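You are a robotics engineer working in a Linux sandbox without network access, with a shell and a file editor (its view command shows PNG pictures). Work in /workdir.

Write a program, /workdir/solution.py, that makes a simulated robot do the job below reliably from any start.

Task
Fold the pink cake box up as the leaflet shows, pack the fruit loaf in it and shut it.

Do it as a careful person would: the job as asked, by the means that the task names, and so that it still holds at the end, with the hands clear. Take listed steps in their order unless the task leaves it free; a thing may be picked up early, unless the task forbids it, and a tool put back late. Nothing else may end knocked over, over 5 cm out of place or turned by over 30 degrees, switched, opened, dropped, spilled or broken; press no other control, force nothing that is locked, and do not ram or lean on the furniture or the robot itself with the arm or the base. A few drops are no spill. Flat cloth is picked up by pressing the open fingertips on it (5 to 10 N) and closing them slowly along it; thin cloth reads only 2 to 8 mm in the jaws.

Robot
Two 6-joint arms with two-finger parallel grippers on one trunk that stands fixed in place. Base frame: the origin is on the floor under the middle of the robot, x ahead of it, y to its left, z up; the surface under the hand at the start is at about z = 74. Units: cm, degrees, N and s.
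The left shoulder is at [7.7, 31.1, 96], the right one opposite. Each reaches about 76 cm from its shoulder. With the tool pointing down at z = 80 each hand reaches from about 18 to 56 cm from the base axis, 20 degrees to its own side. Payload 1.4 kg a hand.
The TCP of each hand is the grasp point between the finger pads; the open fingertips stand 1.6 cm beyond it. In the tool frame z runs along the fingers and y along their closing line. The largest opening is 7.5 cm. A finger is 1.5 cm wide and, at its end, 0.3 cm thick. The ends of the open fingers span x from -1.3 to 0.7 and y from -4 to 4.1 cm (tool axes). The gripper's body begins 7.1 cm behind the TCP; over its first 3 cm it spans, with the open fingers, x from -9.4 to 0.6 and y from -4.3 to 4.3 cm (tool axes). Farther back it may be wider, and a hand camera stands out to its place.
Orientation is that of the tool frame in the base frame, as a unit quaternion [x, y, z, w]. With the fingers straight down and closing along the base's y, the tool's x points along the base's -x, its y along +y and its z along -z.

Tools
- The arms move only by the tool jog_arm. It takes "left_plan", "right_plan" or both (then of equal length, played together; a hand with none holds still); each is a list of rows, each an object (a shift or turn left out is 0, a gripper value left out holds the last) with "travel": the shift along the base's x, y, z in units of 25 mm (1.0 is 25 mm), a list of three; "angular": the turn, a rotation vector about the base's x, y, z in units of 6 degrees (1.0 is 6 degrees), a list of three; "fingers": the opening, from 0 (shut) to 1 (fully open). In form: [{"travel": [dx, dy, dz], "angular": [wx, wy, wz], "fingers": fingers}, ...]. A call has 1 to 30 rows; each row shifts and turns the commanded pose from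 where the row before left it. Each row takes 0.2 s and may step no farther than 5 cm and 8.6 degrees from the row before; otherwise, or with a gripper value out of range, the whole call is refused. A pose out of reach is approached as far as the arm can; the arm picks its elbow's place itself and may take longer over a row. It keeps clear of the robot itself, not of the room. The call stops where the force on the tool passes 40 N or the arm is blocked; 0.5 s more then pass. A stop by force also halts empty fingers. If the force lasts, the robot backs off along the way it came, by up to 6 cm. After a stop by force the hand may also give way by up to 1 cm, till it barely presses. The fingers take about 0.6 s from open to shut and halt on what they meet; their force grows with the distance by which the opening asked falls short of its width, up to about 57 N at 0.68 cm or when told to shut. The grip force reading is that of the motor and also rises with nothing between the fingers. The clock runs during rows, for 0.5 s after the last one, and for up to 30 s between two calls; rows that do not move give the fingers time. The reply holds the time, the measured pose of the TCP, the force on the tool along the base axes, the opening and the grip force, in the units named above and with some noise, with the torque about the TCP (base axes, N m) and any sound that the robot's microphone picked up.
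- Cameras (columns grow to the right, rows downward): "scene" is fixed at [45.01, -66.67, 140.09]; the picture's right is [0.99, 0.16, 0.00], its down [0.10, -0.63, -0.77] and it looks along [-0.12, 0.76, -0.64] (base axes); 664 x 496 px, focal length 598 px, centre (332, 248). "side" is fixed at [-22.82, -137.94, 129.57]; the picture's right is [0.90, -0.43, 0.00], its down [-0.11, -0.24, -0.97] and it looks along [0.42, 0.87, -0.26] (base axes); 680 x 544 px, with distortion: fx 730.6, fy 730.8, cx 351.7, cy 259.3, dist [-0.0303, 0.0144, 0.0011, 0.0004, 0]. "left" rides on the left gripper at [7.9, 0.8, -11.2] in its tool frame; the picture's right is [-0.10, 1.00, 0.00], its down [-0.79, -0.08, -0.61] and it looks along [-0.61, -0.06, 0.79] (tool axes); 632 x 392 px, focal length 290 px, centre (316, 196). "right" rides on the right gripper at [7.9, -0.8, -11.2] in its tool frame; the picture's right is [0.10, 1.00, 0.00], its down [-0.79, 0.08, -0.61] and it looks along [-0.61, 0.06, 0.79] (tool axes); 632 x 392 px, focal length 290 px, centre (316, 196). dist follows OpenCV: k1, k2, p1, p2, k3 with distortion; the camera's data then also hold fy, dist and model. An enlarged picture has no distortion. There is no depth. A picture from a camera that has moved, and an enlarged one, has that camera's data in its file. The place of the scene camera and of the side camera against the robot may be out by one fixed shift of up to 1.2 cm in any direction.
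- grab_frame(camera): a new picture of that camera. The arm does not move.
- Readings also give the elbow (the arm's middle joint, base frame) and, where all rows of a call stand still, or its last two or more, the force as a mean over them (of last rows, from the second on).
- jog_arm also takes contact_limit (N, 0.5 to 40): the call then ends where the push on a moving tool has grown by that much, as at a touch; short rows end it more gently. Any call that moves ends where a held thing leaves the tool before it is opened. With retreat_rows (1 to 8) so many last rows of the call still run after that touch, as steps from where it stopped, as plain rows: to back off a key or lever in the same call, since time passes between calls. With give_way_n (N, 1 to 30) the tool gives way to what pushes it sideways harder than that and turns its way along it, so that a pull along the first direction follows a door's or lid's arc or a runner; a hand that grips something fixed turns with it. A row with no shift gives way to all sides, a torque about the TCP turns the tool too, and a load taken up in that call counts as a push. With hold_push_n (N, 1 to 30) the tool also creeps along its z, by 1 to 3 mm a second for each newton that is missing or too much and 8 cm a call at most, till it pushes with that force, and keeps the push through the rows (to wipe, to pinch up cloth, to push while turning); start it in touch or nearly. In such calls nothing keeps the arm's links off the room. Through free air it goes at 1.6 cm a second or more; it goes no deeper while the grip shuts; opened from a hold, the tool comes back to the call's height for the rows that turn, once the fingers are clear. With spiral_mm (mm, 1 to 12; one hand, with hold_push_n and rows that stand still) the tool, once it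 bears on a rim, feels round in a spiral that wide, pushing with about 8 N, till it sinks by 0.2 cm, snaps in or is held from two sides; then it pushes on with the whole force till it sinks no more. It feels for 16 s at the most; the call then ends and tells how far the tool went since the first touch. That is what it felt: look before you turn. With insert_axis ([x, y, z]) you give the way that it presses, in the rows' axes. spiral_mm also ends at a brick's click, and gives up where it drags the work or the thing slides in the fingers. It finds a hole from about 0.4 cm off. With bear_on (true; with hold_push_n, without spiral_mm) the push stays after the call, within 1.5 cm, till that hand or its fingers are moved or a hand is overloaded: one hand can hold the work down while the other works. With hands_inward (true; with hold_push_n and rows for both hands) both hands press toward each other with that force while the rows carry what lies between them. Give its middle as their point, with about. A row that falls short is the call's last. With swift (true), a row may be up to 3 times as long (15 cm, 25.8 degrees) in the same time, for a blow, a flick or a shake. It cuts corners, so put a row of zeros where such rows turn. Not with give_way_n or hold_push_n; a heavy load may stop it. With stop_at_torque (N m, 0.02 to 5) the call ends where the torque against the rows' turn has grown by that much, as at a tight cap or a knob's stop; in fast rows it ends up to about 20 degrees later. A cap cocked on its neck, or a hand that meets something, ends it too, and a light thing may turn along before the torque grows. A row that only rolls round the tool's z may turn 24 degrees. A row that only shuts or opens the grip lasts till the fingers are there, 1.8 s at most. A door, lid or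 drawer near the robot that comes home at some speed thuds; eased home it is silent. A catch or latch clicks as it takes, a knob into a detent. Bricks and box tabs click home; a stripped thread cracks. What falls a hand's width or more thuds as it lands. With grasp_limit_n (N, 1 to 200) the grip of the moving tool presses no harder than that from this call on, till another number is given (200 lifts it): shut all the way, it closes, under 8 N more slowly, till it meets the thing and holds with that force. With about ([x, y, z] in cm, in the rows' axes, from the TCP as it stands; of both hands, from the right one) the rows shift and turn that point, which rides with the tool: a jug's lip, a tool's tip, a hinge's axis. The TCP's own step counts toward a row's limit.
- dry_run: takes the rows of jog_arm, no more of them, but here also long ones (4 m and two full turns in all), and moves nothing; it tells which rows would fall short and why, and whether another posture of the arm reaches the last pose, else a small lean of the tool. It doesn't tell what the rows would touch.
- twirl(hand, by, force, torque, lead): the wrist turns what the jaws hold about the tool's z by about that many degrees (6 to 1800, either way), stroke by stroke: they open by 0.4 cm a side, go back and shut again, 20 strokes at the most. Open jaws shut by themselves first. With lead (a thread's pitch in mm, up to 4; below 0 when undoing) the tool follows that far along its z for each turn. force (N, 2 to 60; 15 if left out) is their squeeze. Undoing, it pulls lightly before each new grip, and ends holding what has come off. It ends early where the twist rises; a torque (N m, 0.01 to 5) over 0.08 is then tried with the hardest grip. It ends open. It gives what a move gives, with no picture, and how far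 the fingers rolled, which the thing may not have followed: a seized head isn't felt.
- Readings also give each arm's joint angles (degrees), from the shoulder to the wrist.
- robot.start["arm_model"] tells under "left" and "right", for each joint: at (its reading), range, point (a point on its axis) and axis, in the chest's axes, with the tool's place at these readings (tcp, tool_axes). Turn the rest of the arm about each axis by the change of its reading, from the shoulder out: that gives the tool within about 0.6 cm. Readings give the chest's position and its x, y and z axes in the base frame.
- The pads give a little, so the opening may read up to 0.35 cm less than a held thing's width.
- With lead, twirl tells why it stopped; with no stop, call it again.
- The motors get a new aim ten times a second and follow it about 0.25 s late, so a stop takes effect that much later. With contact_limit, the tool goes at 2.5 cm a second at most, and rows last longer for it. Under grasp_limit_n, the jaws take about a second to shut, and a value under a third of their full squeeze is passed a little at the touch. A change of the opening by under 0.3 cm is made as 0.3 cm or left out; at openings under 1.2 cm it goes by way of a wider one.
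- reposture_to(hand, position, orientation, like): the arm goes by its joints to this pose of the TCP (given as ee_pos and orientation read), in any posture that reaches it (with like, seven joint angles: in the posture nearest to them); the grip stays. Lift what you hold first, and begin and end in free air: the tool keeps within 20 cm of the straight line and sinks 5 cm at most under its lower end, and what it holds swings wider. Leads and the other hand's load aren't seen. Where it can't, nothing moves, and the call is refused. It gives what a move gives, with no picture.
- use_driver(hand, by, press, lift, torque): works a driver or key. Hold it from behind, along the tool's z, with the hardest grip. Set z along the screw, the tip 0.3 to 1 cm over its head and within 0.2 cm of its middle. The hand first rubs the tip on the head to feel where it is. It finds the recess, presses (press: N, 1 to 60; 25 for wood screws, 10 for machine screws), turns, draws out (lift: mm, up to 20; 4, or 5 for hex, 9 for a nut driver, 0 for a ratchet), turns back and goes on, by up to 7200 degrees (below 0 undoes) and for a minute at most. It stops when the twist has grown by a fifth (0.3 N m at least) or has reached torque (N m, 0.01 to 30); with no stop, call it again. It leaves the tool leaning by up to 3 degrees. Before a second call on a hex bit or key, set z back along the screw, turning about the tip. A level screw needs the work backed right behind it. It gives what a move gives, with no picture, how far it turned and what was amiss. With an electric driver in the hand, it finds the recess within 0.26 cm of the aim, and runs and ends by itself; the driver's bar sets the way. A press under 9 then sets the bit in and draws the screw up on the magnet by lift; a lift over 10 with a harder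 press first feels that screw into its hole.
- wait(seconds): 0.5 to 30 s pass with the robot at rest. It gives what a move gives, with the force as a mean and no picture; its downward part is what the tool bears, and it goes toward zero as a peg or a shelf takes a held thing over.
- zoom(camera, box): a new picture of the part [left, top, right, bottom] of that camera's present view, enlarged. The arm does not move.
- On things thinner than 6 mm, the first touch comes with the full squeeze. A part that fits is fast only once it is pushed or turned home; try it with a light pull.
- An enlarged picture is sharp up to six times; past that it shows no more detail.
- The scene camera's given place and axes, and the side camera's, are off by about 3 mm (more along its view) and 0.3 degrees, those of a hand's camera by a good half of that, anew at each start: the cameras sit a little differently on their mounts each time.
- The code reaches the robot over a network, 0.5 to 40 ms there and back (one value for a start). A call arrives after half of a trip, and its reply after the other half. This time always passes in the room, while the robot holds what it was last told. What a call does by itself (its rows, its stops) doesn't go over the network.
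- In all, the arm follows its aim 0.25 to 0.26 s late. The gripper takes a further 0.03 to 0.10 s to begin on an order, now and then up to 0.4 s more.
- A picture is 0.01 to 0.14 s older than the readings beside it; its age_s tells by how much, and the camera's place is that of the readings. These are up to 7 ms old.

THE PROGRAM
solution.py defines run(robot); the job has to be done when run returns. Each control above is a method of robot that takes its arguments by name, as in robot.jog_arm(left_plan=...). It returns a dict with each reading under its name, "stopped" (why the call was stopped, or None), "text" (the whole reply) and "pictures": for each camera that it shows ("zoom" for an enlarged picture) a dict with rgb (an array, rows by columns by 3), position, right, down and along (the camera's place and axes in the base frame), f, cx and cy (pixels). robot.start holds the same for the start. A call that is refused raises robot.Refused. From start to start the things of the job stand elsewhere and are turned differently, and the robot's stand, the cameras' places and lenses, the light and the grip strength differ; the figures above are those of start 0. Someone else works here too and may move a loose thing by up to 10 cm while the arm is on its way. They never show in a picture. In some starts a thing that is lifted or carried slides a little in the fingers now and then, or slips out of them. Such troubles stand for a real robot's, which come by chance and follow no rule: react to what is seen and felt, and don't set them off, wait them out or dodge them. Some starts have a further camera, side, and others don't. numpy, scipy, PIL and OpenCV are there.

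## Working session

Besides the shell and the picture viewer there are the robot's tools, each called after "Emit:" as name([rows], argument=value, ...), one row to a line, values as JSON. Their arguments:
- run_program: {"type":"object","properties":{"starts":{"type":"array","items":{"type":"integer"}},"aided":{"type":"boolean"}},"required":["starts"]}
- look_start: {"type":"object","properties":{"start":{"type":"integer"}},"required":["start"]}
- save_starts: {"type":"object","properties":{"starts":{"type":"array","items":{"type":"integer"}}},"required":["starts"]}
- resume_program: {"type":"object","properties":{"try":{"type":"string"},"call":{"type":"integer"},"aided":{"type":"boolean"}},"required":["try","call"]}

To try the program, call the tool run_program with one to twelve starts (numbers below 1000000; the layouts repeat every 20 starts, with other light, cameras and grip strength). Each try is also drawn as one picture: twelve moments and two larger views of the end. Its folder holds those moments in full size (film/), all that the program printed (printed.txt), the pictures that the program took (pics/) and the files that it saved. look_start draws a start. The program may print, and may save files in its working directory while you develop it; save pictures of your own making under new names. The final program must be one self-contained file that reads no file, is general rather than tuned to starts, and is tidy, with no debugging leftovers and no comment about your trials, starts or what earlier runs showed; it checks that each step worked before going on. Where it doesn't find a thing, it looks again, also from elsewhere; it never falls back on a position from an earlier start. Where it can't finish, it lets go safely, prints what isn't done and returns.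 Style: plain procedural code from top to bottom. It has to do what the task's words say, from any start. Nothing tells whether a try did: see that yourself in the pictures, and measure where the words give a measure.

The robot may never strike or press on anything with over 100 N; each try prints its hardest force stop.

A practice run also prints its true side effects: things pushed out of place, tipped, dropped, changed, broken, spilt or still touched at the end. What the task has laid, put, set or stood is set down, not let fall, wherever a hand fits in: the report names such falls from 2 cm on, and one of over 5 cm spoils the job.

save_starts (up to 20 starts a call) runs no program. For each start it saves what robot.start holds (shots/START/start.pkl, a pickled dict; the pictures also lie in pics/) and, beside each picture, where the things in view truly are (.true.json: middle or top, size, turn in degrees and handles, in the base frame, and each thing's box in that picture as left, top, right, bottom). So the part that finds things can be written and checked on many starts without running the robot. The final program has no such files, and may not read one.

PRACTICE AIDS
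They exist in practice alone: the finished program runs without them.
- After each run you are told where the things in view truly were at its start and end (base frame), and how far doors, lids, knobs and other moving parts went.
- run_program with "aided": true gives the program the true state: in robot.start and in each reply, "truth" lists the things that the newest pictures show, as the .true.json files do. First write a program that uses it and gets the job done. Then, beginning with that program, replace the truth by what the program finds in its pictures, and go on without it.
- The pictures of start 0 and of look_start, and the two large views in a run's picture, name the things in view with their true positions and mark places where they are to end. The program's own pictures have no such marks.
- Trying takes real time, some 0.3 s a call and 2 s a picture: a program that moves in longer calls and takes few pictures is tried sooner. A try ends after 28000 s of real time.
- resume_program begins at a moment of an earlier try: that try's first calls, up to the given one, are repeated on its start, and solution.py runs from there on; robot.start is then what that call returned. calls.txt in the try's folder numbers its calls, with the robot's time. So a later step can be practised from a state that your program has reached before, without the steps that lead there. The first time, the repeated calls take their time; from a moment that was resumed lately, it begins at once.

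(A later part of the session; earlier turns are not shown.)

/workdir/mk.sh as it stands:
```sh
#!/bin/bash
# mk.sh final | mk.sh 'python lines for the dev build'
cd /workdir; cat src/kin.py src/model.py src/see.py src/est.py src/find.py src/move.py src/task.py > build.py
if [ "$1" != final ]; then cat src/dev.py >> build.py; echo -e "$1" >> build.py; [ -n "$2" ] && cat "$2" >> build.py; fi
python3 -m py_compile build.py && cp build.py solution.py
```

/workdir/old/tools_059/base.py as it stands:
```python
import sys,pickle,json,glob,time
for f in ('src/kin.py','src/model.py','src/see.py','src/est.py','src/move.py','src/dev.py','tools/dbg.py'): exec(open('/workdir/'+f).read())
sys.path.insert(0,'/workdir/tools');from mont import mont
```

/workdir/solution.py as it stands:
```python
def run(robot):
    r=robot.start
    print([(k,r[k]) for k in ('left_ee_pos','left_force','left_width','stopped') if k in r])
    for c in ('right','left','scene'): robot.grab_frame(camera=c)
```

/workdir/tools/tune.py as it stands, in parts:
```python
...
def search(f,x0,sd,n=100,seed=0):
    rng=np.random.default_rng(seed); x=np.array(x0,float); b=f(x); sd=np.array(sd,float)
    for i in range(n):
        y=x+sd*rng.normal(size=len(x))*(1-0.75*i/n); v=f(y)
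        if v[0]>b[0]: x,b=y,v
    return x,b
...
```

```bash
cd /workdir && sed -n 1,135p src/task.py; cat tools/m.py | head -80
```

```text
# ---------------------------------------------------------------- handling the box

DOWN = np.array([0.0, 0.0, -1.0])
# Where the box is brought (x, y, yaw) for both hands to reach each fold.
FOR_SIDES, FOR_FRONT, FOR_BACK, FOR_LID = (39, -0.5, -90), (37.5, -5, 0), (36, -11, 0), (33, -2.3, -3)
FOR_BACK_EAR = {-1: (41, -9, -2), 1: FOR_BACK}
FOR_WING = {-1: (48.5, -10, 18), 1: (37, -13, 31)}
JAWS = 5.0


def other(hand):
    return HANDS[hand == 'left']


def named(part, s):
    return part + ('R' if s > 0 else 'L')


def cos(deg):
    return np.cos(np.radians(deg))


def sin(deg):
    return np.sin(np.radians(deg))


def require(fact, trouble):
    if not fact:
        raise Failed(trouble)


def opening(hand):
    return S['reading'][hand + '_width']


def sided(s, point, facing, lean=0.0, toward=0.0, **options):
    """hand_at for the box's right side (s = 1), or its mirror image for the left (s = -1)."""
    if s < 0:
        point, facing, toward = np.array(point, float) * [-1, 1, 1], 180 - facing, 180 - toward
    return hand_at(point, facing, lean, toward, **options)


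def over(x, y, z, facing=180.0, lean=0.0, toward=0.0):
    """hand_at in the base frame."""
    return hand_at([x, y, z], facing, lean, toward, frame=pose(p=[0, 0, TABLE + CARD / 2]))


def aside(hand):
    return over(30, 24 if hand == 'left' else -28, 15)


def pinch_card(hand, what):
    grip(4, **{hand: 0})
    require(opening(hand) > 0.08, 'the fingers missed ' + what)


def press(hand, T, force):
    """Holds the card down with the shut fingertips."""
    move({hand: raised(T, 0.6)}, 6, free=True)
    move({hand: [T, T]}, 3, push={hand: [0 * DOWN, force * DOWN]})


def let_go(hand, dz):
    T = S['aim'][hand]
    move({hand: [T, raised(T, dz)]}, 8)
    loosen((0.3, 1))


def is_at(place, slack=1.0):
    return np.linalg.norm(S['x'][:2] - place[:2]) < slack and abs(wrap(S['x'][2] - place[2])) < 3 * slack


def find_box(views=(), **ranges):
    """Looks for the box from above, with all cameras, and from other places if it isn't seen."""
    if views and locate_box(views):
        return
    high = 5 * (angle('back') > 15 or 'back' in ranges)
    for x, y, z in ((32, np.clip(S['x'][1], -5, 8), 16), (27, 2, 20), (30, 12, 16), (37, -3, 16)):
        travel({'left': over(x - high, y + 14, max(z, 16 + high), 180, 3 * high, 120), 'right': over(x, y - 14 - high, z)}, z + high)
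        if locate_box([grab(name) for name in S['robot'].start['pictures']], **ranges):
            return
    raise Failed('the box is not to be seen')


def along_table(hand, track):
    """The poses of a hand whose fingertips follow points on the card. It leans to its shoulder as far as its reach needs,
    and far out the left hand turns its body away from the leaflet."""
    facings = np.interp(track[:, 0], [34, 41], [180, 155 if hand == 'left' else 180])
    for lean in range(0, 40, 8):
        path = [over(*p, CARD, facing, lean, swing(hand, *p) + 180) for p, facing in zip(track, facings)]
        if reaches(hand, *(raised(T, 5) for T in path)):
            break
    return path


def drag(tracks, force=11.0):
    """Presses shut fingertips on the card and draws it along: {hand: points on the table}."""
    paths = {h: along_table(h, t) for h, t in tracks.items()}
    travel({h: raised(p[0], 1.7) for h, p in paths.items()}, 9, width={h: 0 for h in tracks})
    move({h: [p[0], p[0]] for h, p in paths.items()}, 3, push={h: [0 * DOWN, force * DOWN] for h in tracks})
    pushes = {}
    for h, t in tracks.items():
        d = np.diff(t, axis=0)
        pull = np.c_[0.56 * d / np.maximum(np.linalg.norm(d, axis=1), 0.05)[:, None], -np.ones(len(d))] * force
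        pushes[h] = np.vstack([pull[0], pull])
    move(paths, 7, push=pushes)
    move({h: [p[-1], p[-1], raised(p[-1], 4)] for h, p in paths.items()}, 8,
         push={h: [force / 2 * DOWN, 0 * DOWN, 0 * DOWN] for h in tracks})


def place_blank():
    """Drags the flat blank to where both hands can work on it, turning it where it is clear of the things around."""
    middle = np.array([0, 3.0, 0])
    for drags in range(12):
        if is_at(FOR_SIDES, 1 + 0.1 * drags):
            return
        centre, here, yaw = S['x'][:2].copy(), apply(box(), middle)[:2], S['x'][2]
        spin = wrap(FOR_SIDES[2] - yaw)
        there = apply(box_frame(*FOR_SIDES), middle)[:2] if abs(spin) < 35 else np.array([38.0, 2] if spin > 0 else [37.0, -1])
        if np.linalg.norm(centre - [38, 1]) > 8:
            hand = 'left' if centre[1] > 0 else 'right'
            start, spin = centre + [np.clip(31 - centre[0], 0, 6), 0], 0.0
            shift = np.array([min(38 - centre[0], 41 - start[0]), np.clip(centre[1], -3, 2) - centre[1]])
            there = here + shift
            travel({other(hand): aside(other(hand))})
            drag({hand: np.linspace(start, start + shift / 0.9, 5)})
        else:
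            spin = np.clip(spin, -50, 50)
            lead, steps = np.radians(spin / 0.8), np.linspace(0, 1, 7)[:, None]
            spokes = (centre - here) @ [1, 1j] + 2.5 + np.array([10.5j, -10.5j]) * np.exp(-0.5j * lead)
            drag({h: here + steps * (there - here) / 0.85 + (spoke * np.exp(1j * lead * steps)).view(float)
                  for h, spoke in zip(HANDS, spokes)})
        S['x'][:3] = *(there - turn([0, 0, 1], yaw + spin)[:2, :2] @ middle[:2]), yaw + spin
# m.py start first last [touch]
exec(open('/workdir/tools/base.py').read()); exec(open('/workdir/tools/mock.py').read())
M['draw']=os.environ.get('D','').split(',')
first,last=int(sys.argv[2]),int(sys.argv[3])
for n in eval('['+sys.argv[1]+']'):
    print('START',n); mock_start(n)
    if last<=3: EASELS=({12:(46,19.5),8:(49.5,20),3:(46,29),2:(47,42),0:(67,16),9:(64,17),15:(55,18.5),7:(51,31),14:(55,26),17:(56,25),1:(55,30),16:(54,29)}.get(n,(56,30)),)
    for k,(what,f,a,_) in enumerate(STEPS[:last]):
        M['touch']=len(sys.argv)>4 and k>=first; M['every']=2 if k>=first else 1000
        if last>3 and k>=first: print('--',k,what,'t%.0f'%M['t'],S['x'][:3])
        try: globals()[f.__name__](*a)
        except Failed as e: print('FAILED',k,what,e); break
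```

```bash
cd /workdir && cat > tools/cl2.py <<'E'
# closing summary from non-fine logs: real back+lid/flap and box y after each bring move
import re,sys,glob
for a in sys.argv[1:]:
  for f in sorted(glob.glob('/workdir/runs/%s*/log.txt'%a)):
    st={}; y=y0=None; out=[]; on=False
    for l in open(f):
        if l.startswith('STEP 15'): on=True
        if re.match(r' [a-z] ',l):
            head=l.split('|')[0]
            for k,v in re.findall(r'\b(back|lid|flap) (-?\d+)',head): st[k]=int(v)
            m=re.search(r'\| box \[([^]]*)\]',l)
            if m: y=float(m[1].split()[1])
            if on and l.startswith(' m bring'):
                y0=y if y0 is None else y0
                out.append('%d+%d/%d%s'%(st.get('back',0),st.get('lid',0),st.get('flap',0),'(%+.1f)'%(y-y0) if y is not None and y0 is not None and y!=y0 else ''))
        if on and l.startswith(('TROUBLE','GAVE')): out.append('\n    '+l[:110].strip()+'\n   '); y0=None
        if l.startswith('END'): out.append('END '+' '.join(re.findall(r'\b(?:back|lid|flap) -?\d+',l)))
    if on: print(f.split('/')[-2],' '.join(out))
E
python3 tools/cl2.py 094 095 102 108 110 111 115 121
```

```text
094_start11 56+1/78 64+4/89 75+4/91 88+7/91 90+12/97 90+25/102 90+42/102 88+56/110 84+66/110 84+73/104 END back 88 flap 86 lid 94
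094_start16 57+1/76 66+4/88 76+6/92 88+8/95 90+13/102 90+26/105 90+42/105 83+60/108 84+67/104 84+74/101 END back 88 flap 84 lid 96
094_start17 55+0/79 64+4/92 74+4/95 86+8/96 90+11/104 90+25/106 90+39/108 86+57/112 83+63/112 83+68/110 END back 88 flap 84 lid 95
094_start18 56+2/80 64+4/93 75+6/97 87+8/97 90+13/105 90+26/108 90+41/109 83+61/108 83+66/106 85+76/100 END back 88 flap 86 lid 94
094_start19 56+1/79 64+4/90 75+4/93 87+7/96 90+14/102 90+28/104 90+44/102 84+64/102 84+69/102 86+75/97(+0.8) END back 88 flap 86 lid 94
094_start4 56+2/81 65+4/89 76+4/93 87+8/94 90+11/104 90+25/107 90+38/113 90+49/118 86+60/118 86+69/115 END back 88 flap 87 lid 93
094_start6 58+3/80 66+5/91 76+7/96 88+7/96 90+11/106 90+25/110 90+39/115 88+51/120 83+62/120 86+73/117 END back 88 flap 87 lid 93
095_start21 55+2/82 64+4/93 74+6/97 86+6/97 90+12/104 90+26/106 90+42/109 86+58/114 84+64/114 86+76/107 END back 88 flap 86 lid 93
095_start22 54+0/77 62+4/91 73+4/95 85+8/99 90+12/105 90+26/107 90+41/107 83+61/110 83+64/110 86+75/104 END back 88 flap 85 lid 95
095_start23 56+1/77 64+4/90 74+4/93 86+7/93 90+13/100 90+25/103 90+42/105 83+62/107 83+64/107 86+74/106 END back 88 flap 86 lid 94
095_start25 57+2/81 65+4/93 76+6/97 88+8/97 90+15/105 90+28/107 90+44/109 88+55/115 84+65/113 86+77/107 END back 88 flap 86 lid 93
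095_start27 56+2/82 65+5/94 76+5/96 89+8/96 90+14/105 90+27/107 90+42/107 87+56/111 84+65/111 86+74/105 END back 88 flap 86 lid 94
095_start28 56+1/78 63+4/93 75+6/96 87+8/96 91+14/103 91+28/103 91+45/102 83+61/103 83+65/106 83+70/103 END back 88 flap 86 lid 94
095_start29 56+2/81 65+4/92 75+6/97 88+6/97 90+13/106 90+26/109 90+40/111 83+61/111 83+64/111 86+74/108 END back 88 flap 86 lid 94
095_start30 56+1/80 64+4/92 75+6/95 87+6/95 90+12/104 90+27/106 90+42/106 83+61/112 83+66/110 85+73/105 END back 88 flap 86 lid 93
095_start32 56+2/78 65+4/91 76+6/93 88+6/93 90+12/100 90+24/104 90+39/106 82+60/108 82+66/108 84+72/104 END back 88 flap 86 lid 94
095_start33 56+1/77 64+4/92 75+4/95 88+8/95 90+15/102 90+28/104 90+43/104 84+63/107 84+70/104 86+75/101 END back 88 flap 86 lid 94
095_start34 56+1/82 64+4/93 76+4/96 88+7/96 90+12/104 90+26/108 90+42/108 83+60/108 83+66/108 85+71/105 END back 88 flap 86 lid 93
095_start35 57+2/79 65+4/91 76+4/93 88+8/95 90+15/103 90+28/103 90+42/105 83+62/105 83+65/109 85+75/103(+0.1) END back 88 flap 86 lid 93
102_start102 56+2/78 65+4/90 76+4/93 86+7/95 90+12/101 90+26/103 90+41/105 87+55/118 85+61/118 85+73/114 END back 88 flap 86 lid 93
102_start106 56+2/81 65+4/90 75+6/95 88+8/97 90+13/106 90+27/109 90+43/113 90+52/122 83+62/122 87+68/121 END back 88 flap 86 lid 93
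102_start108 56+3/82 64+4/90 75+6/94 88+8/94 90+13/103 90+27/105 90+45/105 84+65/105 84+67/103(-0.2) 84+71/103(-0.2) END back 88 flap 86 lid 93
108_start113 55+0/79 63+4/95 73+6/97 86+6/97 90+12/107 90+26/108 90+41/112 82+59/112 84+66/113 84+70/111 END back 88 flap 86 lid 94
111_start111 55+0/81 64+4/94 74+4/94 87+7/98 90+12/105 90+26/106 90+42/106 82+60/110 82+65/110 85+76/105 END back 88 flap 86 lid 93
```

```bash
cd /workdir && ./mk.sh "DEV.update(keep=False,retry=True,stop=15)"
```

```text
(no output)
```

Emit:
run_program(starts=[156], aided=true)

```text
start 156: the program ran to its end; ended at 705 s after 430 calls; force stops 1, the hardest at 40 N; side effects: none; picture: runs/126_start156/film.png
truly, at the start (base frame, cm): pink cake box middle [28.7, 17.2, 74.1], turned -23.0 degrees; fruit loaf middle [34.6, -8.3, 75.5], turned -3.0 degrees; pink cake box inside top [28.7, 17.4, 74.3], turned -23.0 degrees; pink cake box lid middle [34.6, 31.1, 74.1], turned to -0.0 degrees (shut 90.0, open 0.0); pink cake box right lid wing middle [43.0, 27.8, 74.1], turned to 0.0 degrees (shut 90.0, open 0.0); pink cake box back wall middle [31.8, 24.4, 74.1], turned to -0.0 degrees (shut 90.0, open 0.0); pink cake box lid flap middle [37.4, 37.4, 74.1], turned to -0.0 degrees (shut 90.0, open 0.0); pink cake box right back ear middle [41.2, 20.3, 74.1], turned to 0.0 degrees (shut 90.0, open 0.0); pink cake box left lid wing middle [26.5, 34.9, 74.1], turned to 0.0 degrees (shut 90.0, open 0.0); pink cake box right front ear middle [35.0, 6.0, 74.1], turned to -0.0 degrees (shut 90.0, open 0.0); pink cake box left back ear middle [22.3, 28.4, 74.1], turned to 0.0 degrees (shut 90.0, open 0.0); pink cake box inner wall middle [23.2, 4.6, 74.1], turned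 to 0.0 degrees (shut 90.0, open 0.0); pink cake box wall top middle [24.4, 7.3, 74.1], turned to -0.0 degrees (shut 90.0, open 0.0); pink cake box right side middle [38.1, 13.2, 74.1], turned to -0.0 degrees (shut 90.0, open 0.0); pink cake box front wall middle [25.6, 10.1, 74.1], turned to -0.0 degrees (shut 90.0, open 0.0); pink cake box left side middle [19.2, 21.3, 74.1], turned to -0.0 degrees (shut 90.0, open 0.0)
truly, at the end (base frame, cm): pink cake box middle [32.7, -2.3, 74.1], turned -4.0 degrees; fruit loaf middle [32.5, -2.2, 75.8], turned -4.0 degrees; pink cake box inside top [32.7, -2.1, 74.3], turned -4.0 degrees; pink cake box wall top middle [32.4, -7.2, 79.4], turned to 92.5 degrees (shut 90.0, open 0.0); pink cake box inner wall middle [32.4, -6.8, 76.8], turned to 86.7 degrees (shut 90.0, open 0.0); pink cake box front wall middle [32.4, -7.5, 76.8], turned to 89.5 degrees (shut 90.0, open 0.0); pink cake box left back ear middle [28.3, 2.7, 76.8], turned to 91.5 degrees (shut 90.0, open 0.0); pink cake box right back ear middle [37.8, 2.2, 76.8], turned to 89.6 degrees (shut 90.0, open 0.0); pink cake box left side middle [25.1, -1.8, 76.8], turned to 89.8 degrees (shut 90.0, open 0.0); pink cake box right side middle [40.4, -2.8, 76.8], turned to 89.7 degrees (shut 90.0, open 0.0); pink cake box back wall middle [33.2, 4.9, 75.9], turned to 39.8 degrees (shut 90.0, open 0.0); pink cake box lid flap middle [33.7, 13.3, 85.6], turned to 66.9 degrees (shut 90.0, open 0.0); pink cake box lid middle [33.6, 10.5, 80.6], turned to 0.4 degrees (shut 90.0, open 0.0); pink cake box left lid wing middle [26.4, 9.9, 82.1], turned to 92.5 degrees (shut 90.0, open 0.0); pink cake box right lid wing middle [40.6, 9.0, 82.1], turned to 92.6 degrees (shut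 90.0, open 0.0); cake box leaflet middle [61.5, 50.2, 87.3], turned -82.0 degrees
truly, parts that move: pink cake box lid turns from 90 (shut) to 0 (open) degrees: -0 at the start, -3.9 to 6.4 on the way, 0.4 at the end; pink cake box right lid wing turns from 90 (shut) to 0 (open) degrees: 0 at the start, 0 to 157 on the way, 92.6 at the end; pink cake box back wall turns from 90 (shut) to 0 (open) degrees: -0 at the start, -0.6 to 90.5 on the way, 39.8 at the end; pink cake box lid flap turns from 90 (shut) to 0 (open) degrees: -0 at the start, -18 to 114.2 on the way, 66.9 at the end; pink cake box right back ear turns from 90 (shut) to 0 (open) degrees: 0 at the start, -23 to 151.2 on the way, 89.6 at the end; pink cake box left lid wing turns from 90 (shut) to 0 (open) degrees: 0 at the start, 0 to 155.7 on the way, 92.5 at the end; pink cake box right front ear turns from 90 (shut) to 0 (open) degrees: -0 at the start, -23 to 146.4 on the way, 89.6 at the end; pink cake box left back ear turns from 90 (shut) to 0 (open) degrees: 0 at the start, -26 to 154.3 on the way, 91.5 at the end
```

```bash
cd /workdir && grep "^STEP\|^STOP\|TROUBLE" runs/126_start156/log.txt | cut -c1-220 && ./mk.sh "DEV.update(keep=True,retry=False,stop=16,resume=(126,),fine=True)"
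```

```text
STEP 0 find the blank #0 t0
STEP 1 put the loaf aside #0 t0
STEP 2 place the blank #26 t29
TROUBLE place_blank () stopped in row 20 (right hand): the force on the tool passed its limit at 40 N (the readings are from after the stop); the commanded pose is now the measured one #45
STEP 3 fold the right side up #87 t124
STEP 4 fold the left side up #108 t174
STEP 5 turn the right front ear in #129 t222
STEP 6 turn the left front ear in #153 t268
STEP 7 fold and lock the front wall #177 t315
STEP 8 turn the left back ear in #241 t414
STEP 9 turn the right back ear in #264 t449
STEP 10 fold the back wall up #281 t479
STEP 11 fold the left wing in #295 t513
STEP 12 fold the right wing in #324 t567
STEP 13 fold the flap in #345 t610
STEP 14 pack the loaf #374 t661
STOP 15 #430 t705
```

Emit:
resume_program(try="126_start156", call=430, aided=true)

```text
start 156: the program ran to its end; ended at 774 s after 52 calls; force stops 1, the hardest at 40 N; side effects: none; picture: runs/127_start156/film.png
truly, at the start (base frame, cm): pink cake box middle [28.7, 17.2, 74.1], turned -23.0 degrees; fruit loaf middle [34.6, -8.3, 75.5], turned -3.0 degrees; pink cake box inside top [28.7, 17.4, 74.3], turned -23.0 degrees; pink cake box lid middle [34.6, 31.1, 74.1], turned to -0.0 degrees (shut 90.0, open 0.0); pink cake box right lid wing middle [43.0, 27.8, 74.1], turned to 0.0 degrees (shut 90.0, open 0.0); pink cake box back wall middle [31.8, 24.4, 74.1], turned to -0.0 degrees (shut 90.0, open 0.0); pink cake box lid flap middle [37.4, 37.4, 74.1], turned to -0.0 degrees (shut 90.0, open 0.0); pink cake box right back ear middle [41.2, 20.3, 74.1], turned to 0.0 degrees (shut 90.0, open 0.0); pink cake box left lid wing middle [26.5, 34.9, 74.1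], turned to 0.0 degrees (shut 90.0, open 0.0); pink cake box right front ear middle [35.0, 6.0, 74.1], turned to -0.0 degrees (shut 90.0, open 0.0); pink cake box left back ear middle [22.3, 28.4, 74.1], turned to 0.0 degrees (shut 90.0, open 0.0); pink cake box inner wall middle [23.2, 4.6, 74.1], turned to 0.0 degrees (shut 90.0, open 0.0); pink cake box wall top middle [24.4, 7.3, 74.1], turned to -0.0 degrees (shut 90.0, open 0.0); pink cake box right side middle [38.1, 13.2, 74.1], turned to -0.0 degrees (shut 90.0, open 0.0); pink cake box front wall middle [25.6, 10.1, 74.1], turned to -0.0 degrees (shut 90.0, open 0.0); pink cake box left side middle [19.2, 21.3, 74.1], turned to -0.0 degrees (shut 90.0, open 0.0)
truly, at the end (base frame, cm): pink cake box middle [32.6, -2.6, 74.1], turned -3.0 degrees; fruit loaf middle [32.6, -2.4, 75.8], turned -3.0 degrees; pink cake box inside top [32.6, -2.4, 74.3], turned -3.0 degrees; pink cake box front wall middle [32.4, -7.7, 76.8], turned to 89.5 degrees (shut 90.0, open 0.0); pink cake box wall top middle [32.4, -7.4, 79.4], turned to 92.5 degrees (shut 90.0, open 0.0); pink cake box inner wall middle [32.4, -7.0, 76.8], turned to 86.7 degrees (shut 90.0, open 0.0); pink cake box lid flap middle [32.5, -6.6, 77.1], turned to 86.7 degrees (shut 90.0, open 0.0); pink cake box right front ear middle [37.1, -7.6, 76.8], turned to 89.6 degrees (shut 90.0, open 0.0); pink cake box left side middle [25.0, -2.2, 76.8], turned to 89.8 degrees (shut 90.0, open 0.0); pink cake box left lid wing middle [25.5, -1.7, 77.6], turned to 91.7 degrees (shut 90.0, open 0.0); pink cake box lid middle [32.7, -1.8, 79.4], turned to 93.1 degrees (shut 90.0, open 0.0); pink cake box right side middle [40.3, -2.9, 76.8], turned to 89.7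 degrees (shut 90.0, open 0.0); pink cake box right lid wing middle [39.8, -2.4, 77.6], turned to 92.2 degrees (shut 90.0, open 0.0); pink cake box left back ear middle [28.1, 2.5, 76.8], turned to 89.5 degrees (shut 90.0, open 0.0); pink cake box back wall middle [32.9, 2.7, 76.8], turned to 87.7 degrees (shut 90.0, open 0.0); pink cake box right back ear middle [37.6, 2.1, 76.8], turned to 89.5 degrees (shut 90.0, open 0.0)
truly, parts that move: pink cake box lid turns from 90 (shut) to 0 (open) degrees: -0 at the start, -3.9 to 93.6 on the way, 93.1 at the end; pink cake box right lid wing turns from 90 (shut) to 0 (open) degrees: 0 at the start, 0 to 157 on the way, 92.2 at the end; pink cake box back wall turns from 90 (shut) to 0 (open) degrees: -0 at the start, -0.6 to 90.5 on the way, 87.7 at the end; pink cake box lid flap turns from 90 (shut) to 0 (open) degrees: -0 at the start, -18 to 120.2 on the way, 86.7 at the end; pink cake box right back ear turns from 90 (shut) to 0 (open) degrees: 0 at the start, -23 to 151.2 on the way, 89.5 at the end; pink cake box left lid wing turns from 90 (shut) to 0 (open) degrees: 0 at the start, 0 to 155.7 on the way, 91.7 at the end; pink cake box right front ear turns from 90 (shut) to 0 (open) degrees: -0 at the start, -23 to 146.4 on the way, 89.6 at the end; pink cake box left back ear turns from 90 (shut) to 0 (open) degrees: 0 at the start, -26 to 154.3 on the way, 89.5 at the end
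```

```bash
cd /workdir; cut -c1-190 runs/127_start156/log.txt | grep -v "^ t "; cat src/find.py | sed -n 100,148p
```

```text
RESUME (np.float64(0.050000000000001155), '/workdir/runs/126_start156/cp_15.pkl', 15)
STEP 15 shut the lid #430 t705
  NOTE 431 stops so far: 1, the hardest at 40 N
  NOTE 432 stops so far: 1, the hardest at 40 N
  NOTE 433 stops so far: 1, the hardest at 40 N
  NOTE 434 stops so far: 1, the hardest at 40 N
  NOTE 435 stops so far: 1, the hardest at 40 N
LOOK 1 survey_lid:1286 #437 agree 165/170 97/101 err [ 0.1 -0.   0.4] inner 92/87 cpu 0.3
  NOTE 438 stops so far: 1, the hardest at 40 N
  NOTE 439 stops so far: 1, the hardest at 40 N
  NOTE 440 stops so far: 1, the hardest at 40 N
LOOK 3 shut_lid:1412 #442 agree 86/88 51/54 err [ 0.1 -0.1  0.4] inner 92/87 cpu 0.3
  NOTE 443 stops so far: 1, the hardest at 40 N
  NOTE 444 stops so far: 1, the hardest at 40 N
LOOK 5 survey_lid:1286 #446 agree 158/164 96/101 err [ 0.1 -0.   0.4] inner 92/87 cpu 0.3
  NOTE 447 stops so far: 1, the hardest at 40 N
  NOTE 448 stops so far: 1, the hardest at 40 N
  NOTE 449 stops so far: 1, the hardest at 40 N
  NOTE 450 stops so far: 1, the hardest at 40 N
 m shut_lid:1416 #450 <40 0 67> e [-0.14 0.04 -0.04] tilt 0 | l tip [0.3 16.8 10.7] off [-0.3 0.2 -0.1] F [3. 3. -3.] w 4.89
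  NOTE 451 stops so far: 1, the hardest at 40 N
 m bring:1393 #451 <56 2 80> e [-0.14 0.04 -0.04] tilt 0 | l tip [0.2 11.9 12.4] off [-0.4 -0. 0. ] F [-1. -0. -3.] w 4.91
LOOK 7 bring:1400 #452 agree 77/88 err [ 0.1 -0.   0.2] inner 92/87 cpu 0.1
  NOTE 453 stops so far: 1, the hardest at 40 N
 m bring:1393 #453 <64 4 91> e [-0.11 0.04 -0.04] tilt 0 | l tip [0.2 9.5 12.7] off [-0.4 0.1 -0.1] F [-1. 1. -2.] w 4.91
LOOK 8 bring:1400 #454 agree 92/106 err [ 0.1 -0.   0.3] inner 92/87 cpu 0.1
  NOTE 455 stops so far: 1, the hardest at 40 N
 m bring:1393 #455 <75 5 94> e [-0.09 0.02 -0.04] tilt 0 | l tip [0.2 6.7 13.1] off [-0.4 0.2 -0.2] F [-1. 2. -1.] w 4.91
LOOK 9 bring:1400 #456 agree 94/111 err [0.1 0.  0.4] inner 92/87 cpu 0.1
  NOTE 457 stops so far: 1, the hardest at 40 N
 m bring:1393 #457 <87 8 97> e [-0.1 -0.01 -0.04] tilt 0 | l tip [0.1 3.5 12.7] off [-0.4 0.2 -0.4] F [-5. 2. 2.] w 4.91
LOOK 10 bring:1400 #458 agree 52/60 err [0.1 0.  0.3] inner 92/87 cpu 0.1
  NOTE 459 stops so far: 1, the hardest at 40 N
 m bring:1393 #459 <90 12 105> e [-0.12 -0.04 -0.04] tilt 0 | l tip [0.3 1.8 12. ] off [-0.3 0.4 -0.3] F [-3. 3. 2.] w 4.91
LOOK 11 bring:1400 #460 agree 85/90 err [0.1 0.  0.1] inner 92/87 lid 16/12 cpu 0.1
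  NOTE 461 stops so far: 1, the hardest at 40 N
 m bring:1393 #461 <90 26 107> e [-0.13 -0.04 -0.04] tilt 0 | l tip [0.4 0.3 11. ] off [-0.2 0.5 -0.1] F [-3. 5. 2.] w 4.91
LOOK 12 bring:1400 #462 agree 62/70 err [0.1 0.  0.1] flap 101/107 inner 92/87 lid 32/26 cpu 0.1
  NOTE 463 stops so far: 1, the hardest at 40 N
 m bring:1393 #463 <90 42 111> e [-0.14 -0.05 -0.04] tilt 0 | l tip [0.4 -0.8 9.4] off [-0.2 0.3 0.2] F [-3. 5. 3.] w 4.91
  NOTE 464 stops so far: 1, the hardest at 40 N
  NOTE 465 stops so far: 1, the hardest at 40 N
  NOTE 466 stops so far: 1, the hardest at 40 N
 s bring:1397 #466 <90 43 112> e [-0.14 -0.05 -0.04] tilt 0 | l tip [0.5 -0.9 9.2] off [-0.1 0.2 0. ] F [3. -2. 3.] w 4.94
  NOTE 467 stops so far: 1, the hardest at 40 N
 m bring:1393 #467 <87 55 120> e [-0.14 -0.05 -0.04] tilt 0 | l tip [0.3 -0.3 8. ] off [-0.2 0.3 0.1] F [-2. 4. 2.] w 4.91
  NOTE 468 stops so far: 1, the hardest at 40 N
  NOTE 469 stops so far: 1, the hardest at 40 N
  NOTE 470 stops so far: 1, the hardest at 40 N
 s bring:1397 #470 <85 59 119> e [-0.14 -0.05 -0.04] tilt 0 | l tip [0.4 -0.4 7.8] off [-0.2 0.2 -0.1] F [1. -2. 4.] w 4.94
  NOTE 471 stops so far: 1, the hardest at 40 N
 m bring:1393 #471 <84 64 119> e [-0.14 -0.05 -0.04] tilt 0 | l tip [0.3 -0.3 7.5] off [-0.2 0.4 0.3] F [-4. 5. 4.] w 4.94
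  NOTE 472 stops so far: 1, the hardest at 40 N
  NOTE 473 stops so far: 1, the hardest at 40 N
  NOTE 474 stops so far: 1, the hardest at 40 N
 s bring:1397 #474 <85 71 116> e [-0.14 -0.05 -0.04] tilt 0 | l tip [0.6 -0.7 7. ] off [-0. 0. -0.2] F [-4. 5. 4.] w 4.94
  NOTE 475 stops so far: 1, the hardest at 40 N
 m bring:1393 #475 <86 75 115> e [-0.14 -0.05 -0.04] tilt 0 | l tip [0.5 -0.9 6.7] off [-0. -0.1 -0. ] F [-3. 4. 4.] w 4.94
 s bring:1397 #475 <86 75 115> e [-0.14 -0.05 -0.04] tilt 0 | l tip [0.5 -0.9 6.7] off [-0. -0.1 -0. ] F [-3. 4. 4.] w 4.94
  NOTE 476 stops so far: 1, the hardest at 40 N
 m shut_lid:1429 #476 <90 94 87> e [-0.22 -0.26 -0.04] tilt 0 | l tip [0.4 -1.6 6.1] off [-0.2 0.7 -0.2] F [-0. 0. 18.] w 7.02
  NOTE 477 stops so far: 1, the hardest at 40 N
 w shut_lid:1430 #477 <90 94 87> e [-0.22 -0.36 -0.04] tilt 0
  NOTE 478 stops so far: 1, the hardest at 40 N
 m let_go:931 #478 <88 93 87> e [-0.22 -0.36 -0.04] tilt 0 | l tip [0.4 -2.4 15.2] off [-0.2 -0.1 -0.1] F [1. 0. -3.] w 7.05
  NOTE 479 stops so far: 1, the hardest at 40 N
  NOTE 480 stops so far: 1, the hardest at 40 N
LOOK 13 survey_lid:1286 #482 agree 81/86 20/23 err [0.1 0.  0.3] bearL 93/90 inner 92/87 cpu 2.2
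FINISHED
END back 88 bearL 90 bearR 90 fearL 90 fearR 90 flap 87 front 90 inner 87 lid 93 sideL 90 sideR 90 top 92 wingL 92 wingR 92 box [32.6 -2.6 -3. ] loaf [32.6 -2.4 -3.   1.8] t774
    before, fits = (S['x'], S['P']), []
    for place in [before[0][:3]] + likely_places(views):
        S['x'], S['P'] = np.r_[place, before[0][3:]], before[1].copy()
        S['P'][:3] = S['P'][:, :3] = 0
        loosen((1.5, 4))
        x, P = fit_creases(views, (40, 30, 20, 12, 8, 5, 3, 3), ranges)
        fits.append((agreement(views, x), x, P))
    quality, x, P = max(fits, key=lambda f: f[0])
    S['x'], S['P'] = (x, P) if quality > 0.6 else before
    for view in views:
        place_camera(view, S['x'])
    return quality > 0.6


def look(*cameras, **ranges):
    """Updates the estimate from new pictures."""
    views = [grab(name, box()[:3, 3]) for name in cameras]
    x, P = fit_creases(views, (25, 15, 8, 5, 3, 3), ranges)
    if agreement(views, x) < 0.5:
        raise Failed('the box is not where it was')
    S['x'], S['P'] = x, P
    return views


def on_plane(view, pixels, z):
    """Where the rays through pixels meet the level z."""
    pic, C = view['pic'], view['C']
    rays = np.c_[(np.asarray(pixels, float) + 0.5 - [pic['cx'], pic['cy']]) / pic['f'], np.ones(len(pixels))] @ C[:3, :3].T
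    return C[:3, 3] + rays * ((z - C[2, 3]) / np.minimum(rays[:, 2], -0.05))[:, None]


def loaf_top(view):
    """The pixels that show the loaf's crust."""
    mask = cv2.morphologyEx(view['crust'].astype(np.uint8), cv2.MORPH_OPEN, np.ones((3, 3), np.uint8))
    return cv2.morphologyEx(mask, cv2.MORPH_CLOSE, np.ones((9, 9), np.uint8))


def see_loaf(view, height=0.0):
    """The top of a loaf that stands at a height above the table, as (x, y, yaw, how far its outline is from a whole loaf's), or None."""
    best = None
    for contour in cv2.findContours(loaf_top(view), cv2.RETR_EXTERNAL, cv2.CHAIN_APPROX_NONE)[0]:
        P = on_plane(view, contour[:, 0], TABLE + height + 2.65)[:, :2].astype(np.float32)
        (x, y), (a, b), yaw = cv2.minAreaRect(P)
        if a < b:
            a, b, yaw = b, a, yaw + 90
        misfit = abs(a - 10.9) + 2 * abs(b - 5.1)
        if a * b > 8 and a < 16 and b < 9 and 12 < x < 70 and abs(y) < 50 and (best is None or misfit < best[3]):
            best = x, y, yaw, misfit
    return best
```

```bash
cd /workdir && cat > /tmp/stub3.py <<'E'
def run(robot):
    r=robot.start
    print([(k,r[k]) for k in ('left_ee_pos','left_force','left_width','stopped') if k in r])
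    for c in ('right','left'): robot.grab_frame(camera=c)
    robot.zoom(camera='side',box=[250,200,450,360])
E
cp /tmp/stub3.py solution.py; python3 - <<'E'
import cv2,numpy as np,json
P='/workdir/runs/123_start156/pics/'
# shift of the front wall's outline between the right camera's pictures
for seq in ((485,492,494,496,498,500,502),(575,581,583,585)):
    a=cv2.imread(P+'%d_right.png'%seq[0],0).astype(np.float32)
    for n in seq[1:]:
        b=cv2.imread(P+'%d_right.png'%n,0).astype(np.float32)
        out=[]
        for (x0,y0,x1,y1) in ((330,150,375,225),(360,40,400,100)):
            W=np.eye(2,3,dtype=np.float32)
            try:
                _,W=cv2.findTransformECC(a[y0:y1,x0:x1],b[y0:y1,x0:x1],W,cv2.MOTION_TRANSLATION,(3,100,1e-5),None,5); out.append(W[:,2].round(1))
            except Exception as e: out.append(None)
        print(n,out)
E
```

```text
492 [array([0.6, 0.7], dtype=float32), array([0.6, 0.9], dtype=float32)]
494 [array([0.7, 0.9], dtype=float32), array([0.7, 0.8], dtype=float32)]
496 [array([0.8, 0.9], dtype=float32), array([0.7, 1.1], dtype=float32)]
498 [array([0.9, 1.1], dtype=float32), array([0.9, 1.1], dtype=float32)]
500 [array([0.9, 1.3], dtype=float32), array([0.9, 1.2], dtype=float32)]
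502 [array([-1.1,  2.8], dtype=float32), array([-0.8,  1.5], dtype=float32)]
581 [array([0.7, 0.7], dtype=float32), array([0.7, 0.6], dtype=float32)]
583 [array([0.8, 0.9], dtype=float32), array([0.8, 0.9], dtype=float32)]
585 [array([0.9, 1.3], dtype=float32), array([0.8, 1.2], dtype=float32)]
```

Emit:
resume_program(try="123_start156", call=452, aided=true)

```text
start 156: the program ran to its end; ended at 736 s after 3 calls; force stops 0; side effects: cake box flap is still touched; picture: runs/128_start156/film.png
truly, at the start (base frame, cm): pink cake box middle [28.7, 17.2, 74.1], turned -23.0 degrees; fruit loaf middle [34.6, -8.3, 75.5], turned -3.0 degrees; pink cake box inside top [28.7, 17.4, 74.3], turned -23.0 degrees; pink cake box lid middle [34.6, 31.1, 74.1], turned to -0.0 degrees (shut 90.0, open 0.0); pink cake box right lid wing middle [43.0, 27.8, 74.1], turned to 0.0 degrees (shut 90.0, open 0.0); pink cake box back wall middle [31.8, 24.4, 74.1], turned to -0.0 degrees (shut 90.0, open 0.0); pink cake box lid flap middle [37.4, 37.4, 74.1], turned to -0.0 degrees (shut 90.0, open 0.0); pink cake box right back ear middle [41.2, 20.3, 74.1], turned to 0.0 degrees (shut 90.0, open 0.0); pink cake box left lid wing middle [26.5, 34.9, 74.1], turned to 0.0 degrees (shut 90.0, open 0.0); pink cake box right front ear middle [35.0, 6.0, 74.1], turned to -0.0 degrees (shut 90.0, open 0.0); pink cake box left back ear middle [22.3, 28.4, 74.1], turned to 0.0 degrees (shut 90.0, open 0.0); pink cake box inner wall middle [23.2, 4.6, 74.1], turned to 0.0 degrees (shut 90.0, open 0.0); pink cake box wall top middle [24.4, 7.3, 74.1], turned to -0.0 degrees (shut 90.0, open 0.0); pink cake box right side middle [38.1, 13.2, 74.1], turned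 to -0.0 degrees (shut 90.0, open 0.0); pink cake box front wall middle [25.6, 10.1, 74.1], turned to -0.0 degrees (shut 90.0, open 0.0); pink cake box left side middle [19.2, 21.3, 74.1], turned to -0.0 degrees (shut 90.0, open 0.0)
truly, at the end (base frame, cm): pink cake box middle [32.8, -2.3, 74.1], turned -3.0 degrees; fruit loaf middle [32.5, -2.2, 75.8], turned -3.0 degrees; pink cake box inside top [32.8, -2.1, 74.3], turned -3.0 degrees; pink cake box lid flap middle [32.9, -1.2, 87.4], turned to 107.3 degrees (shut 90.0, open 0.0); pink cake box lid middle [33.0, 1.8, 84.0], turned to 12.4 degrees (shut 90.0, open 0.0); pink cake box left lid wing middle [25.8, 0.4, 83.8], turned to 92.2 degrees (shut 90.0, open 0.0); pink cake box right lid wing middle [40.0, -0.5, 83.8], turned to 93.2 degrees (shut 90.0, open 0.0); pink cake box back wall middle [33.1, 2.8, 76.8], turned to 90.5 degrees (shut 90.0, open 0.0); pink cake box wall top middle [32.5, -7.2, 79.5], turned to 88.1 degrees (shut 90.0, open 0.0); pink cake box left back ear middle [28.3, 2.7, 76.8], turned to 92.1 degrees (shut 90.0, open 0.0); pink cake box right back ear middle [37.8, 2.2, 76.8], turned to 90.1 degrees (shut 90.0, open 0.0); pink cake box inner wall middle [32.5, -6.8, 76.9], turned to 91.1 degrees (shut 90.0, open 0.0); pink cake box front wall middle [32.5, -7.5, 76.8], turned to 89.5 degrees (shut 90.0, open 0.0); pink cake box left side middle [25.1, -1.9, 76.8], turned to 89.2 degrees (shut 90.0, open 0.0); pink cake box right side middle [40.4, -2.8, 76.8], turned to 89.6 degrees (shut 90.0, open 0.0); pink cake box right front ear middle [37.2, -7.4, 76.8], turned to 89.6 degrees (shut 90.0, open 0.0)
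truly, parts that move: pink cake box lid turns from 90 (shut) to 0 (open) degrees: -0 at the start, -3.8 to 12.6 on the way, 12.4 at the end; pink cake box right lid wing turns from 90 (shut) to 0 (open) degrees: 0 at the start, 0 to 157.2 on the way, 93.2 at the end; pink cake box back wall turns from 90 (shut) to 0 (open) degrees: -0 at the start, -0.5 to 90.5 on the way, 90.5 at the end; pink cake box lid flap turns from 90 (shut) to 0 (open) degrees: -0 at the start, -18.5 to 114 on the way, 107.3 at the end; pink cake box right back ear turns from 90 (shut) to 0 (open) degrees: 0 at the start, -27.9 to 148.3 on the way, 90.1 at the end; pink cake box left lid wing turns from 90 (shut) to 0 (open) degrees: 0 at the start, 0 to 155.3 on the way, 92.2 at the end; pink cake box right front ear turns from 90 (shut) to 0 (open) degrees: -0 at the start, -27.9 to 145.5 on the way, 89.6 at the end; pink cake box left back ear turns from 90 (shut) to 0 (open) degrees: 0 at the start, -26.8 to 155.5 on the way, 92.1 at the end
[('left_ee_pos', [32.78, -0.61, 87.71]), ('left_force', [-3.9, 3.4, 1.8]), ('left_width', 5.05), ('stopped', None)]
```

```bash
cd /workdir && cat tools/base.py && cat tools/mock.py | cut -c1-220
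```

```text
import sys,pickle,json,glob,time,os
exec(compile(''.join(open('/workdir/src/%s.py'%f).read() for f in ('kin','model','see','est','find','move','task')),'build','exec'))
np.set_printoptions(precision=2, suppress=True, linewidth=200)
sys.path.insert(0,'/workdir/tools');from mont import mont
# offline kinematic stand-in: exec after tools/base.py and task files
from scipy.spatial import ConvexHull
def boxpts(x,y,z): return np.array([(a,b,c) for a in x for b in y for c in z],float)
def hand_parts(h,w):
    P={}
    for s in (1,-1):
        lev=lambda z,x0,t: boxpts([x0,0.6],[s*w/2,s*(w/2+t)],[z])
        P['f%+d'%s]=np.vstack([lev(1.6,-0.85,0.3),lev(-2.4,-5.6,1.5)])
        P['u%+d'%s]=np.vstack([lev(-2.4,-5.6,1.5),lev(-3.7,-9.4,2.0),lev(-6.3,-9.4,2.3)])
    P['rail']=boxpts([-9.4,0.8],[-4.4,4.4],[-8.6,-6.3])
    a=np.arange(8)*np.pi/4
    P['cyl']=np.array([(-4.4+3.1*np.cos(t),3.1*np.sin(t),z) for t in a for z in (-8.6,-17)])
    P['plug']=boxpts([-9.6,-6],[-1.5,1.5],[-12,-8.6])
    y=0.8 if h=='left' else -0.8
    P['boom']=boxpts([-1.5,8],[min(0,y)-0.5,max(0,y)+0.5],[-13,-12]); P['cam']=boxpts([7.2,10.4],[y-1.3,y+1.3],[-14,-10.7])
    return P
def solid(V,step=0.7):
    H=ConvexHull(V); E={tuple(sorted((s[i],s[j]))) for s in H.simplices for i,j in((0,1),(1,2),(0,2))}
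    pts=np.vstack([np.linspace(V[i],V[j],int(np.linalg.norm(V[i]-V[j])/step)+2) for i,j in E])
    return np.unique(H.equations.round(5),axis=0),pts
_c={}
def hand_solids(h,w):
    k=(h,round(w*2)/2)
    if k not in _c: _c[k]={n:solid(V) for n,V in hand_parts(*k).items()}
    return _c[k]
PS={n:solid(np.array([(x,y,z) for x,y in p['poly'] for z in (-.14,.14)]),0.5) for n,p in PANELS.items()}
def gap(A,TA,B,TB):
    T=np.linalg.inv(TB)@TA; P=apply(T,A[1]); d=(P@B[0][:,:3].T+B[0][:,3]).max(1).min()
    if d>4: return d
    P=apply(np.linalg.inv(T),B[1]); return min(d,(P@A[0][:,:3].T+A[0][:,3]).max(1).min())
def caps(h,q):
    T,_,p=forward(S['arm'][h],q,True); wr=apply(T,[-4.4,0,-17])
    return {'upper':(p[1],p[2],4.0),'fore':(p[2],p[3],4.0),'wrist':(p[3],p[4],3.8),'neck':(p[4],wr,3.5)}
EASELS=((46,19.5),)
M={'tag':'','rep':{},'t':0,'frames':[],'every':2}
def note(k,v,what):
    r=M['rep'].setdefault(M['tag'],{})
    if k not in r or v<r[k][0]: r[k]=(v,what)
def easel_dist(E):
    return min(np.linalg.norm(np.maximum(np.c_[x0-E[:,0],y0-0.2*np.maximum(E[:,0]-x0,0)-E[:,1],E[:,2]-100.5],0),axis=1).min() for x0,y0 in EASELS)
def check(q,w,c=''):
    T={h:forward(S['arm'][h],q[h]) for h in HANDS}; H={h:hand_solids(h,w[h]) for h in HANDS}
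    W={h:np.vstack([apply(T[h],s[1]) for s in H[h].values()]) for h in HANDS}
    C={h:{n:(np.linspace(a,b,12),r) for n,(a,b,r) in caps(h,q[h]).items()} for h in HANDS}
    if np.linalg.norm(T['left'][:3,3]-T['right'][:3,3])<34:
        note(c+'hands',*min((gap(a,T['left'],b,T['right']),m+'/'+n) for m,a in H['left'].items() for n,b in H['right'].items()))
    for h,o in (HANDS,HANDS[::-1]):
        for n,(P,r) in C[h].items():
            note(c+'arms',np.linalg.norm(P[:,None]-W[o][None,::3],axis=2).min()-r,h[0]+n+'/hand')
            for m,(Q,r2) in C[o].items(): note(c+'arms',np.linalg.norm(P[:,None]-Q[None],axis=2).min()-r-r2,h[0]+n+'/'+m)
        A=np.vstack([W[h]]+[P-[r,0,0] for n,(P,r) in C[h].items() if n in('wrist','neck')])
        note(c+'ped',np.maximum(A[:,0]-16,np.maximum(A[:,2]-88,82-A[:,2])).min(),h[0])
        if not c:
            for n,(E,r) in {'hand':(W[h],0),**C[h]}.items(): note('easel',easel_dist(E)-r,h[0]+n)
        if not c: note('table',*min((apply(T[h],s[1])[:,2].min()-74,h[0]+n) for n,s in H[h].items() if n[0]!='f'))
def mock_follow(goals,widths=None,strains=None,free=False,rest=1,**o):
    n=len(next(iter(goals.values()))); widths=widths or {}
    for i in range(n):
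        for h in goals:
            q=S['goal'][h]=np.array(goals[h][i]); c=q+(strains[h][i] if strains else 0); rg=S['arm'][h]['range']
            room=np.minimum(c-rg[:,0],rg[:,1]-c)+[0,0,-5,0,0,M.get('j6',6)]; note('limit',room.min(),h[0]+'j%d'%(room.argmin()+1))
            if h in widths: S['width'][h]=widths[h][i]
            S['command'][h]=c
        if i%M['every']==0 or i==n-1:
            check(S['goal'],S['width'])
            if any(np.abs(S['command'][h]-S['goal'][h]).max()>1 for h in HANDS): check(S['command'],S['width'],'C')
    M['t']+=0.2*(n+rest)+0.5
    for h in goals: set_reading(h)
def set_reading(h):
    T=forward(S['arm'][h],S['goal'][h]); r=S['reading']
    r[h+'_ee_pos']=T[:3,3]; r[h+'_orientation']=Rot.from_matrix(T[:3,:3]).as_quat(); r[h+'_width']=S['width'][h]
    j=np.zeros(7); j[JOINTS]=S['goal'][h]; r[h+'_joint angles']=j
def touching(margin=0.3):
    out=[]
    for h in HANDS:
        T=forward(S['arm'][h],S['goal'][h])
        for n,F in frames().items():
            d,m=min((gap(a,T,PS[n],F),m) for m,a in hand_solids(h,S['width'][h]).items())
            if d<margin: out.append('%s%s/%s %.1f'%(h[0],m,n,d))
    return out
def picture(name,views=((25,-60),(10,0),(89,-90)),size=420,span=44):
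    ims=[]
    for el,az in views:
        e=turn([0,0,1],az)@turn([0,1,0],-el); R=box()[:3,:3]@e; c=box()[:3,3]+[0,0,8]
        pr=lambda P:np.int32(np.c_[(P-c)@R[:,1],-(P-c)@R[:,2]]*size/span+size/2)
        im=np.full((size,size,3),255,np.uint8); items=[]
        for n,F in frames().items():
            P=apply(F,np.c_[PANELS[n]['poly'],np.zeros(len(PANELS[n]['poly']))]); items.append((P,(200,170,255)))
        for h,col in zip(HANDS,((200,140,100),(110,180,110))):
            T=forward(S['arm'][h],S['goal'][h]); items+=[(apply(T,V),col) for V in hand_parts(h,S['width'][h]).values()]
            for a,b,r in caps(h,S['goal'][h]).values(): cv2.line(im,*map(tuple,pr(np.array([a,b]))),(225,225,225),int(2*r*size/span))
        for P,col in sorted(items,key=lambda i:(i[0]@R[:,0]).mean()):
            u=cv2.convexHull(pr(P)); o=im.copy(); cv2.fillPoly(o,[u],col); im=cv2.addWeighted(o,.7,im,.3,0); cv2.polylines(im,[u],True,(40,40,40))
        ims.append(im)
    im=np.hstack(ims); cv2.putText(im,name,(5,15),0,.5,(0,0,0)); M['frames'].append(im); cv2.imwrite('/workdir/v/m.png',np.vstack(M['frames']))
def mock_start(n=17,place=None,loaf=None):
    st=pickle.load(open('/workdir/shots/%d/start.pkl'%n,'rb'))
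    class Refused(Exception): pass
    class R: start=st
    R.Refused=Refused
    start_estimate(); start_motion(R); S['clicks']=2; S['reading']=dict(st); M['t']=0; M['rep']={}
    T={t['name']:t for f in glob.glob('/workdir/shots/%d/pics/*.true.json'%n) for t in json.load(open(f))['things']}
    b=T['pink cake box']; S['x'][:3]=place or (*b['centre'][:2],b['yaw'])
    M['loaf']=loaf or (*T['fruit loaf']['centre'][:2],T['fruit loaf']['yaw'])
def mock_grip(rest=3,**w):
    for h in HANDS:
        if h in w: S['width'][h]=w[h]; set_reading(h)
LIM={'Chands':3.5,'Carms':5,'Cped':2.5,'hands':3.5,'arms':5,'ped':2.5,'table':1,'limit':10,'easel':2.5}
def say(tag,touch=False,always=False):
    r=M['rep'].pop(M['tag'],{})
    bad=' '.join('%s %.1f %s;'%(k,*v) for k,v in r.items() if v[0]<LIM[k])
    if bad or always: print('%-22s t%.0f'%(tag,M['t']),bad,'|' if touch else '',', '.join(touching()) if touch else '')
    if tag in M.get('draw',()): picture(tag)
follow=mock_follow; grip=mock_grip
def wait(s): M['t']+=s
def settle(*a,**k): pass
def look(*a,**k): return [None]
def find_box(views=()):
    if not views:
        x,y,z=32, np.clip(S['x'][1], -5, 8), 16
        travel({'left': over(x, y + 14, z), 'right': over(x, y - 14, z)}, z)
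def begin(): pass
def grab(*a,**k): return None
def see_loaf(*a): return (*M['loaf'],0)
def require(fact,trouble): pass
def opening(hand):
    w=S['width'][hand]
    return 0.85 if w==0 and np.linalg.norm(tip(hand)-[-2.6,-4.75,3.4])<1.5 else w
_put=put_loaf
def put_loaf(T,w):
    _put(T,w); M['loaf']=(*apply(T,TIP)[:2],180)
def traced(f):
    def g(*a,**k):
        M['depth']=M.get('depth',0)+1
        try: return f(*a,**k)
        finally:
            M['depth']-=1
            if not M['depth']:
                fr=sys._getframe(1); say(' %s:%d'%(fr.f_code.co_name,fr.f_lineno),M.get('touch'),M.get('touch'))
    return g
move=traced(move); travel=traced(travel)

def easel_gap(B):
    P=np.vstack([apply(F,PS[n][1]) for n,F in frames(np.r_[B,S['x'][3:]]).items()]); z=P[:,2]-74
    return easel_dist(P)
_slide=slide_held
def slide_held(hand,*stops):
    st=np.vstack([S['x'][:3],stops])
    note('easel',min(easel_gap(p) for a,b in zip(st,st[1:]) for p in np.linspace(a,b,7)[1:]),'box'); _slide(hand,*stops)
def box_has_moved(): return False
```

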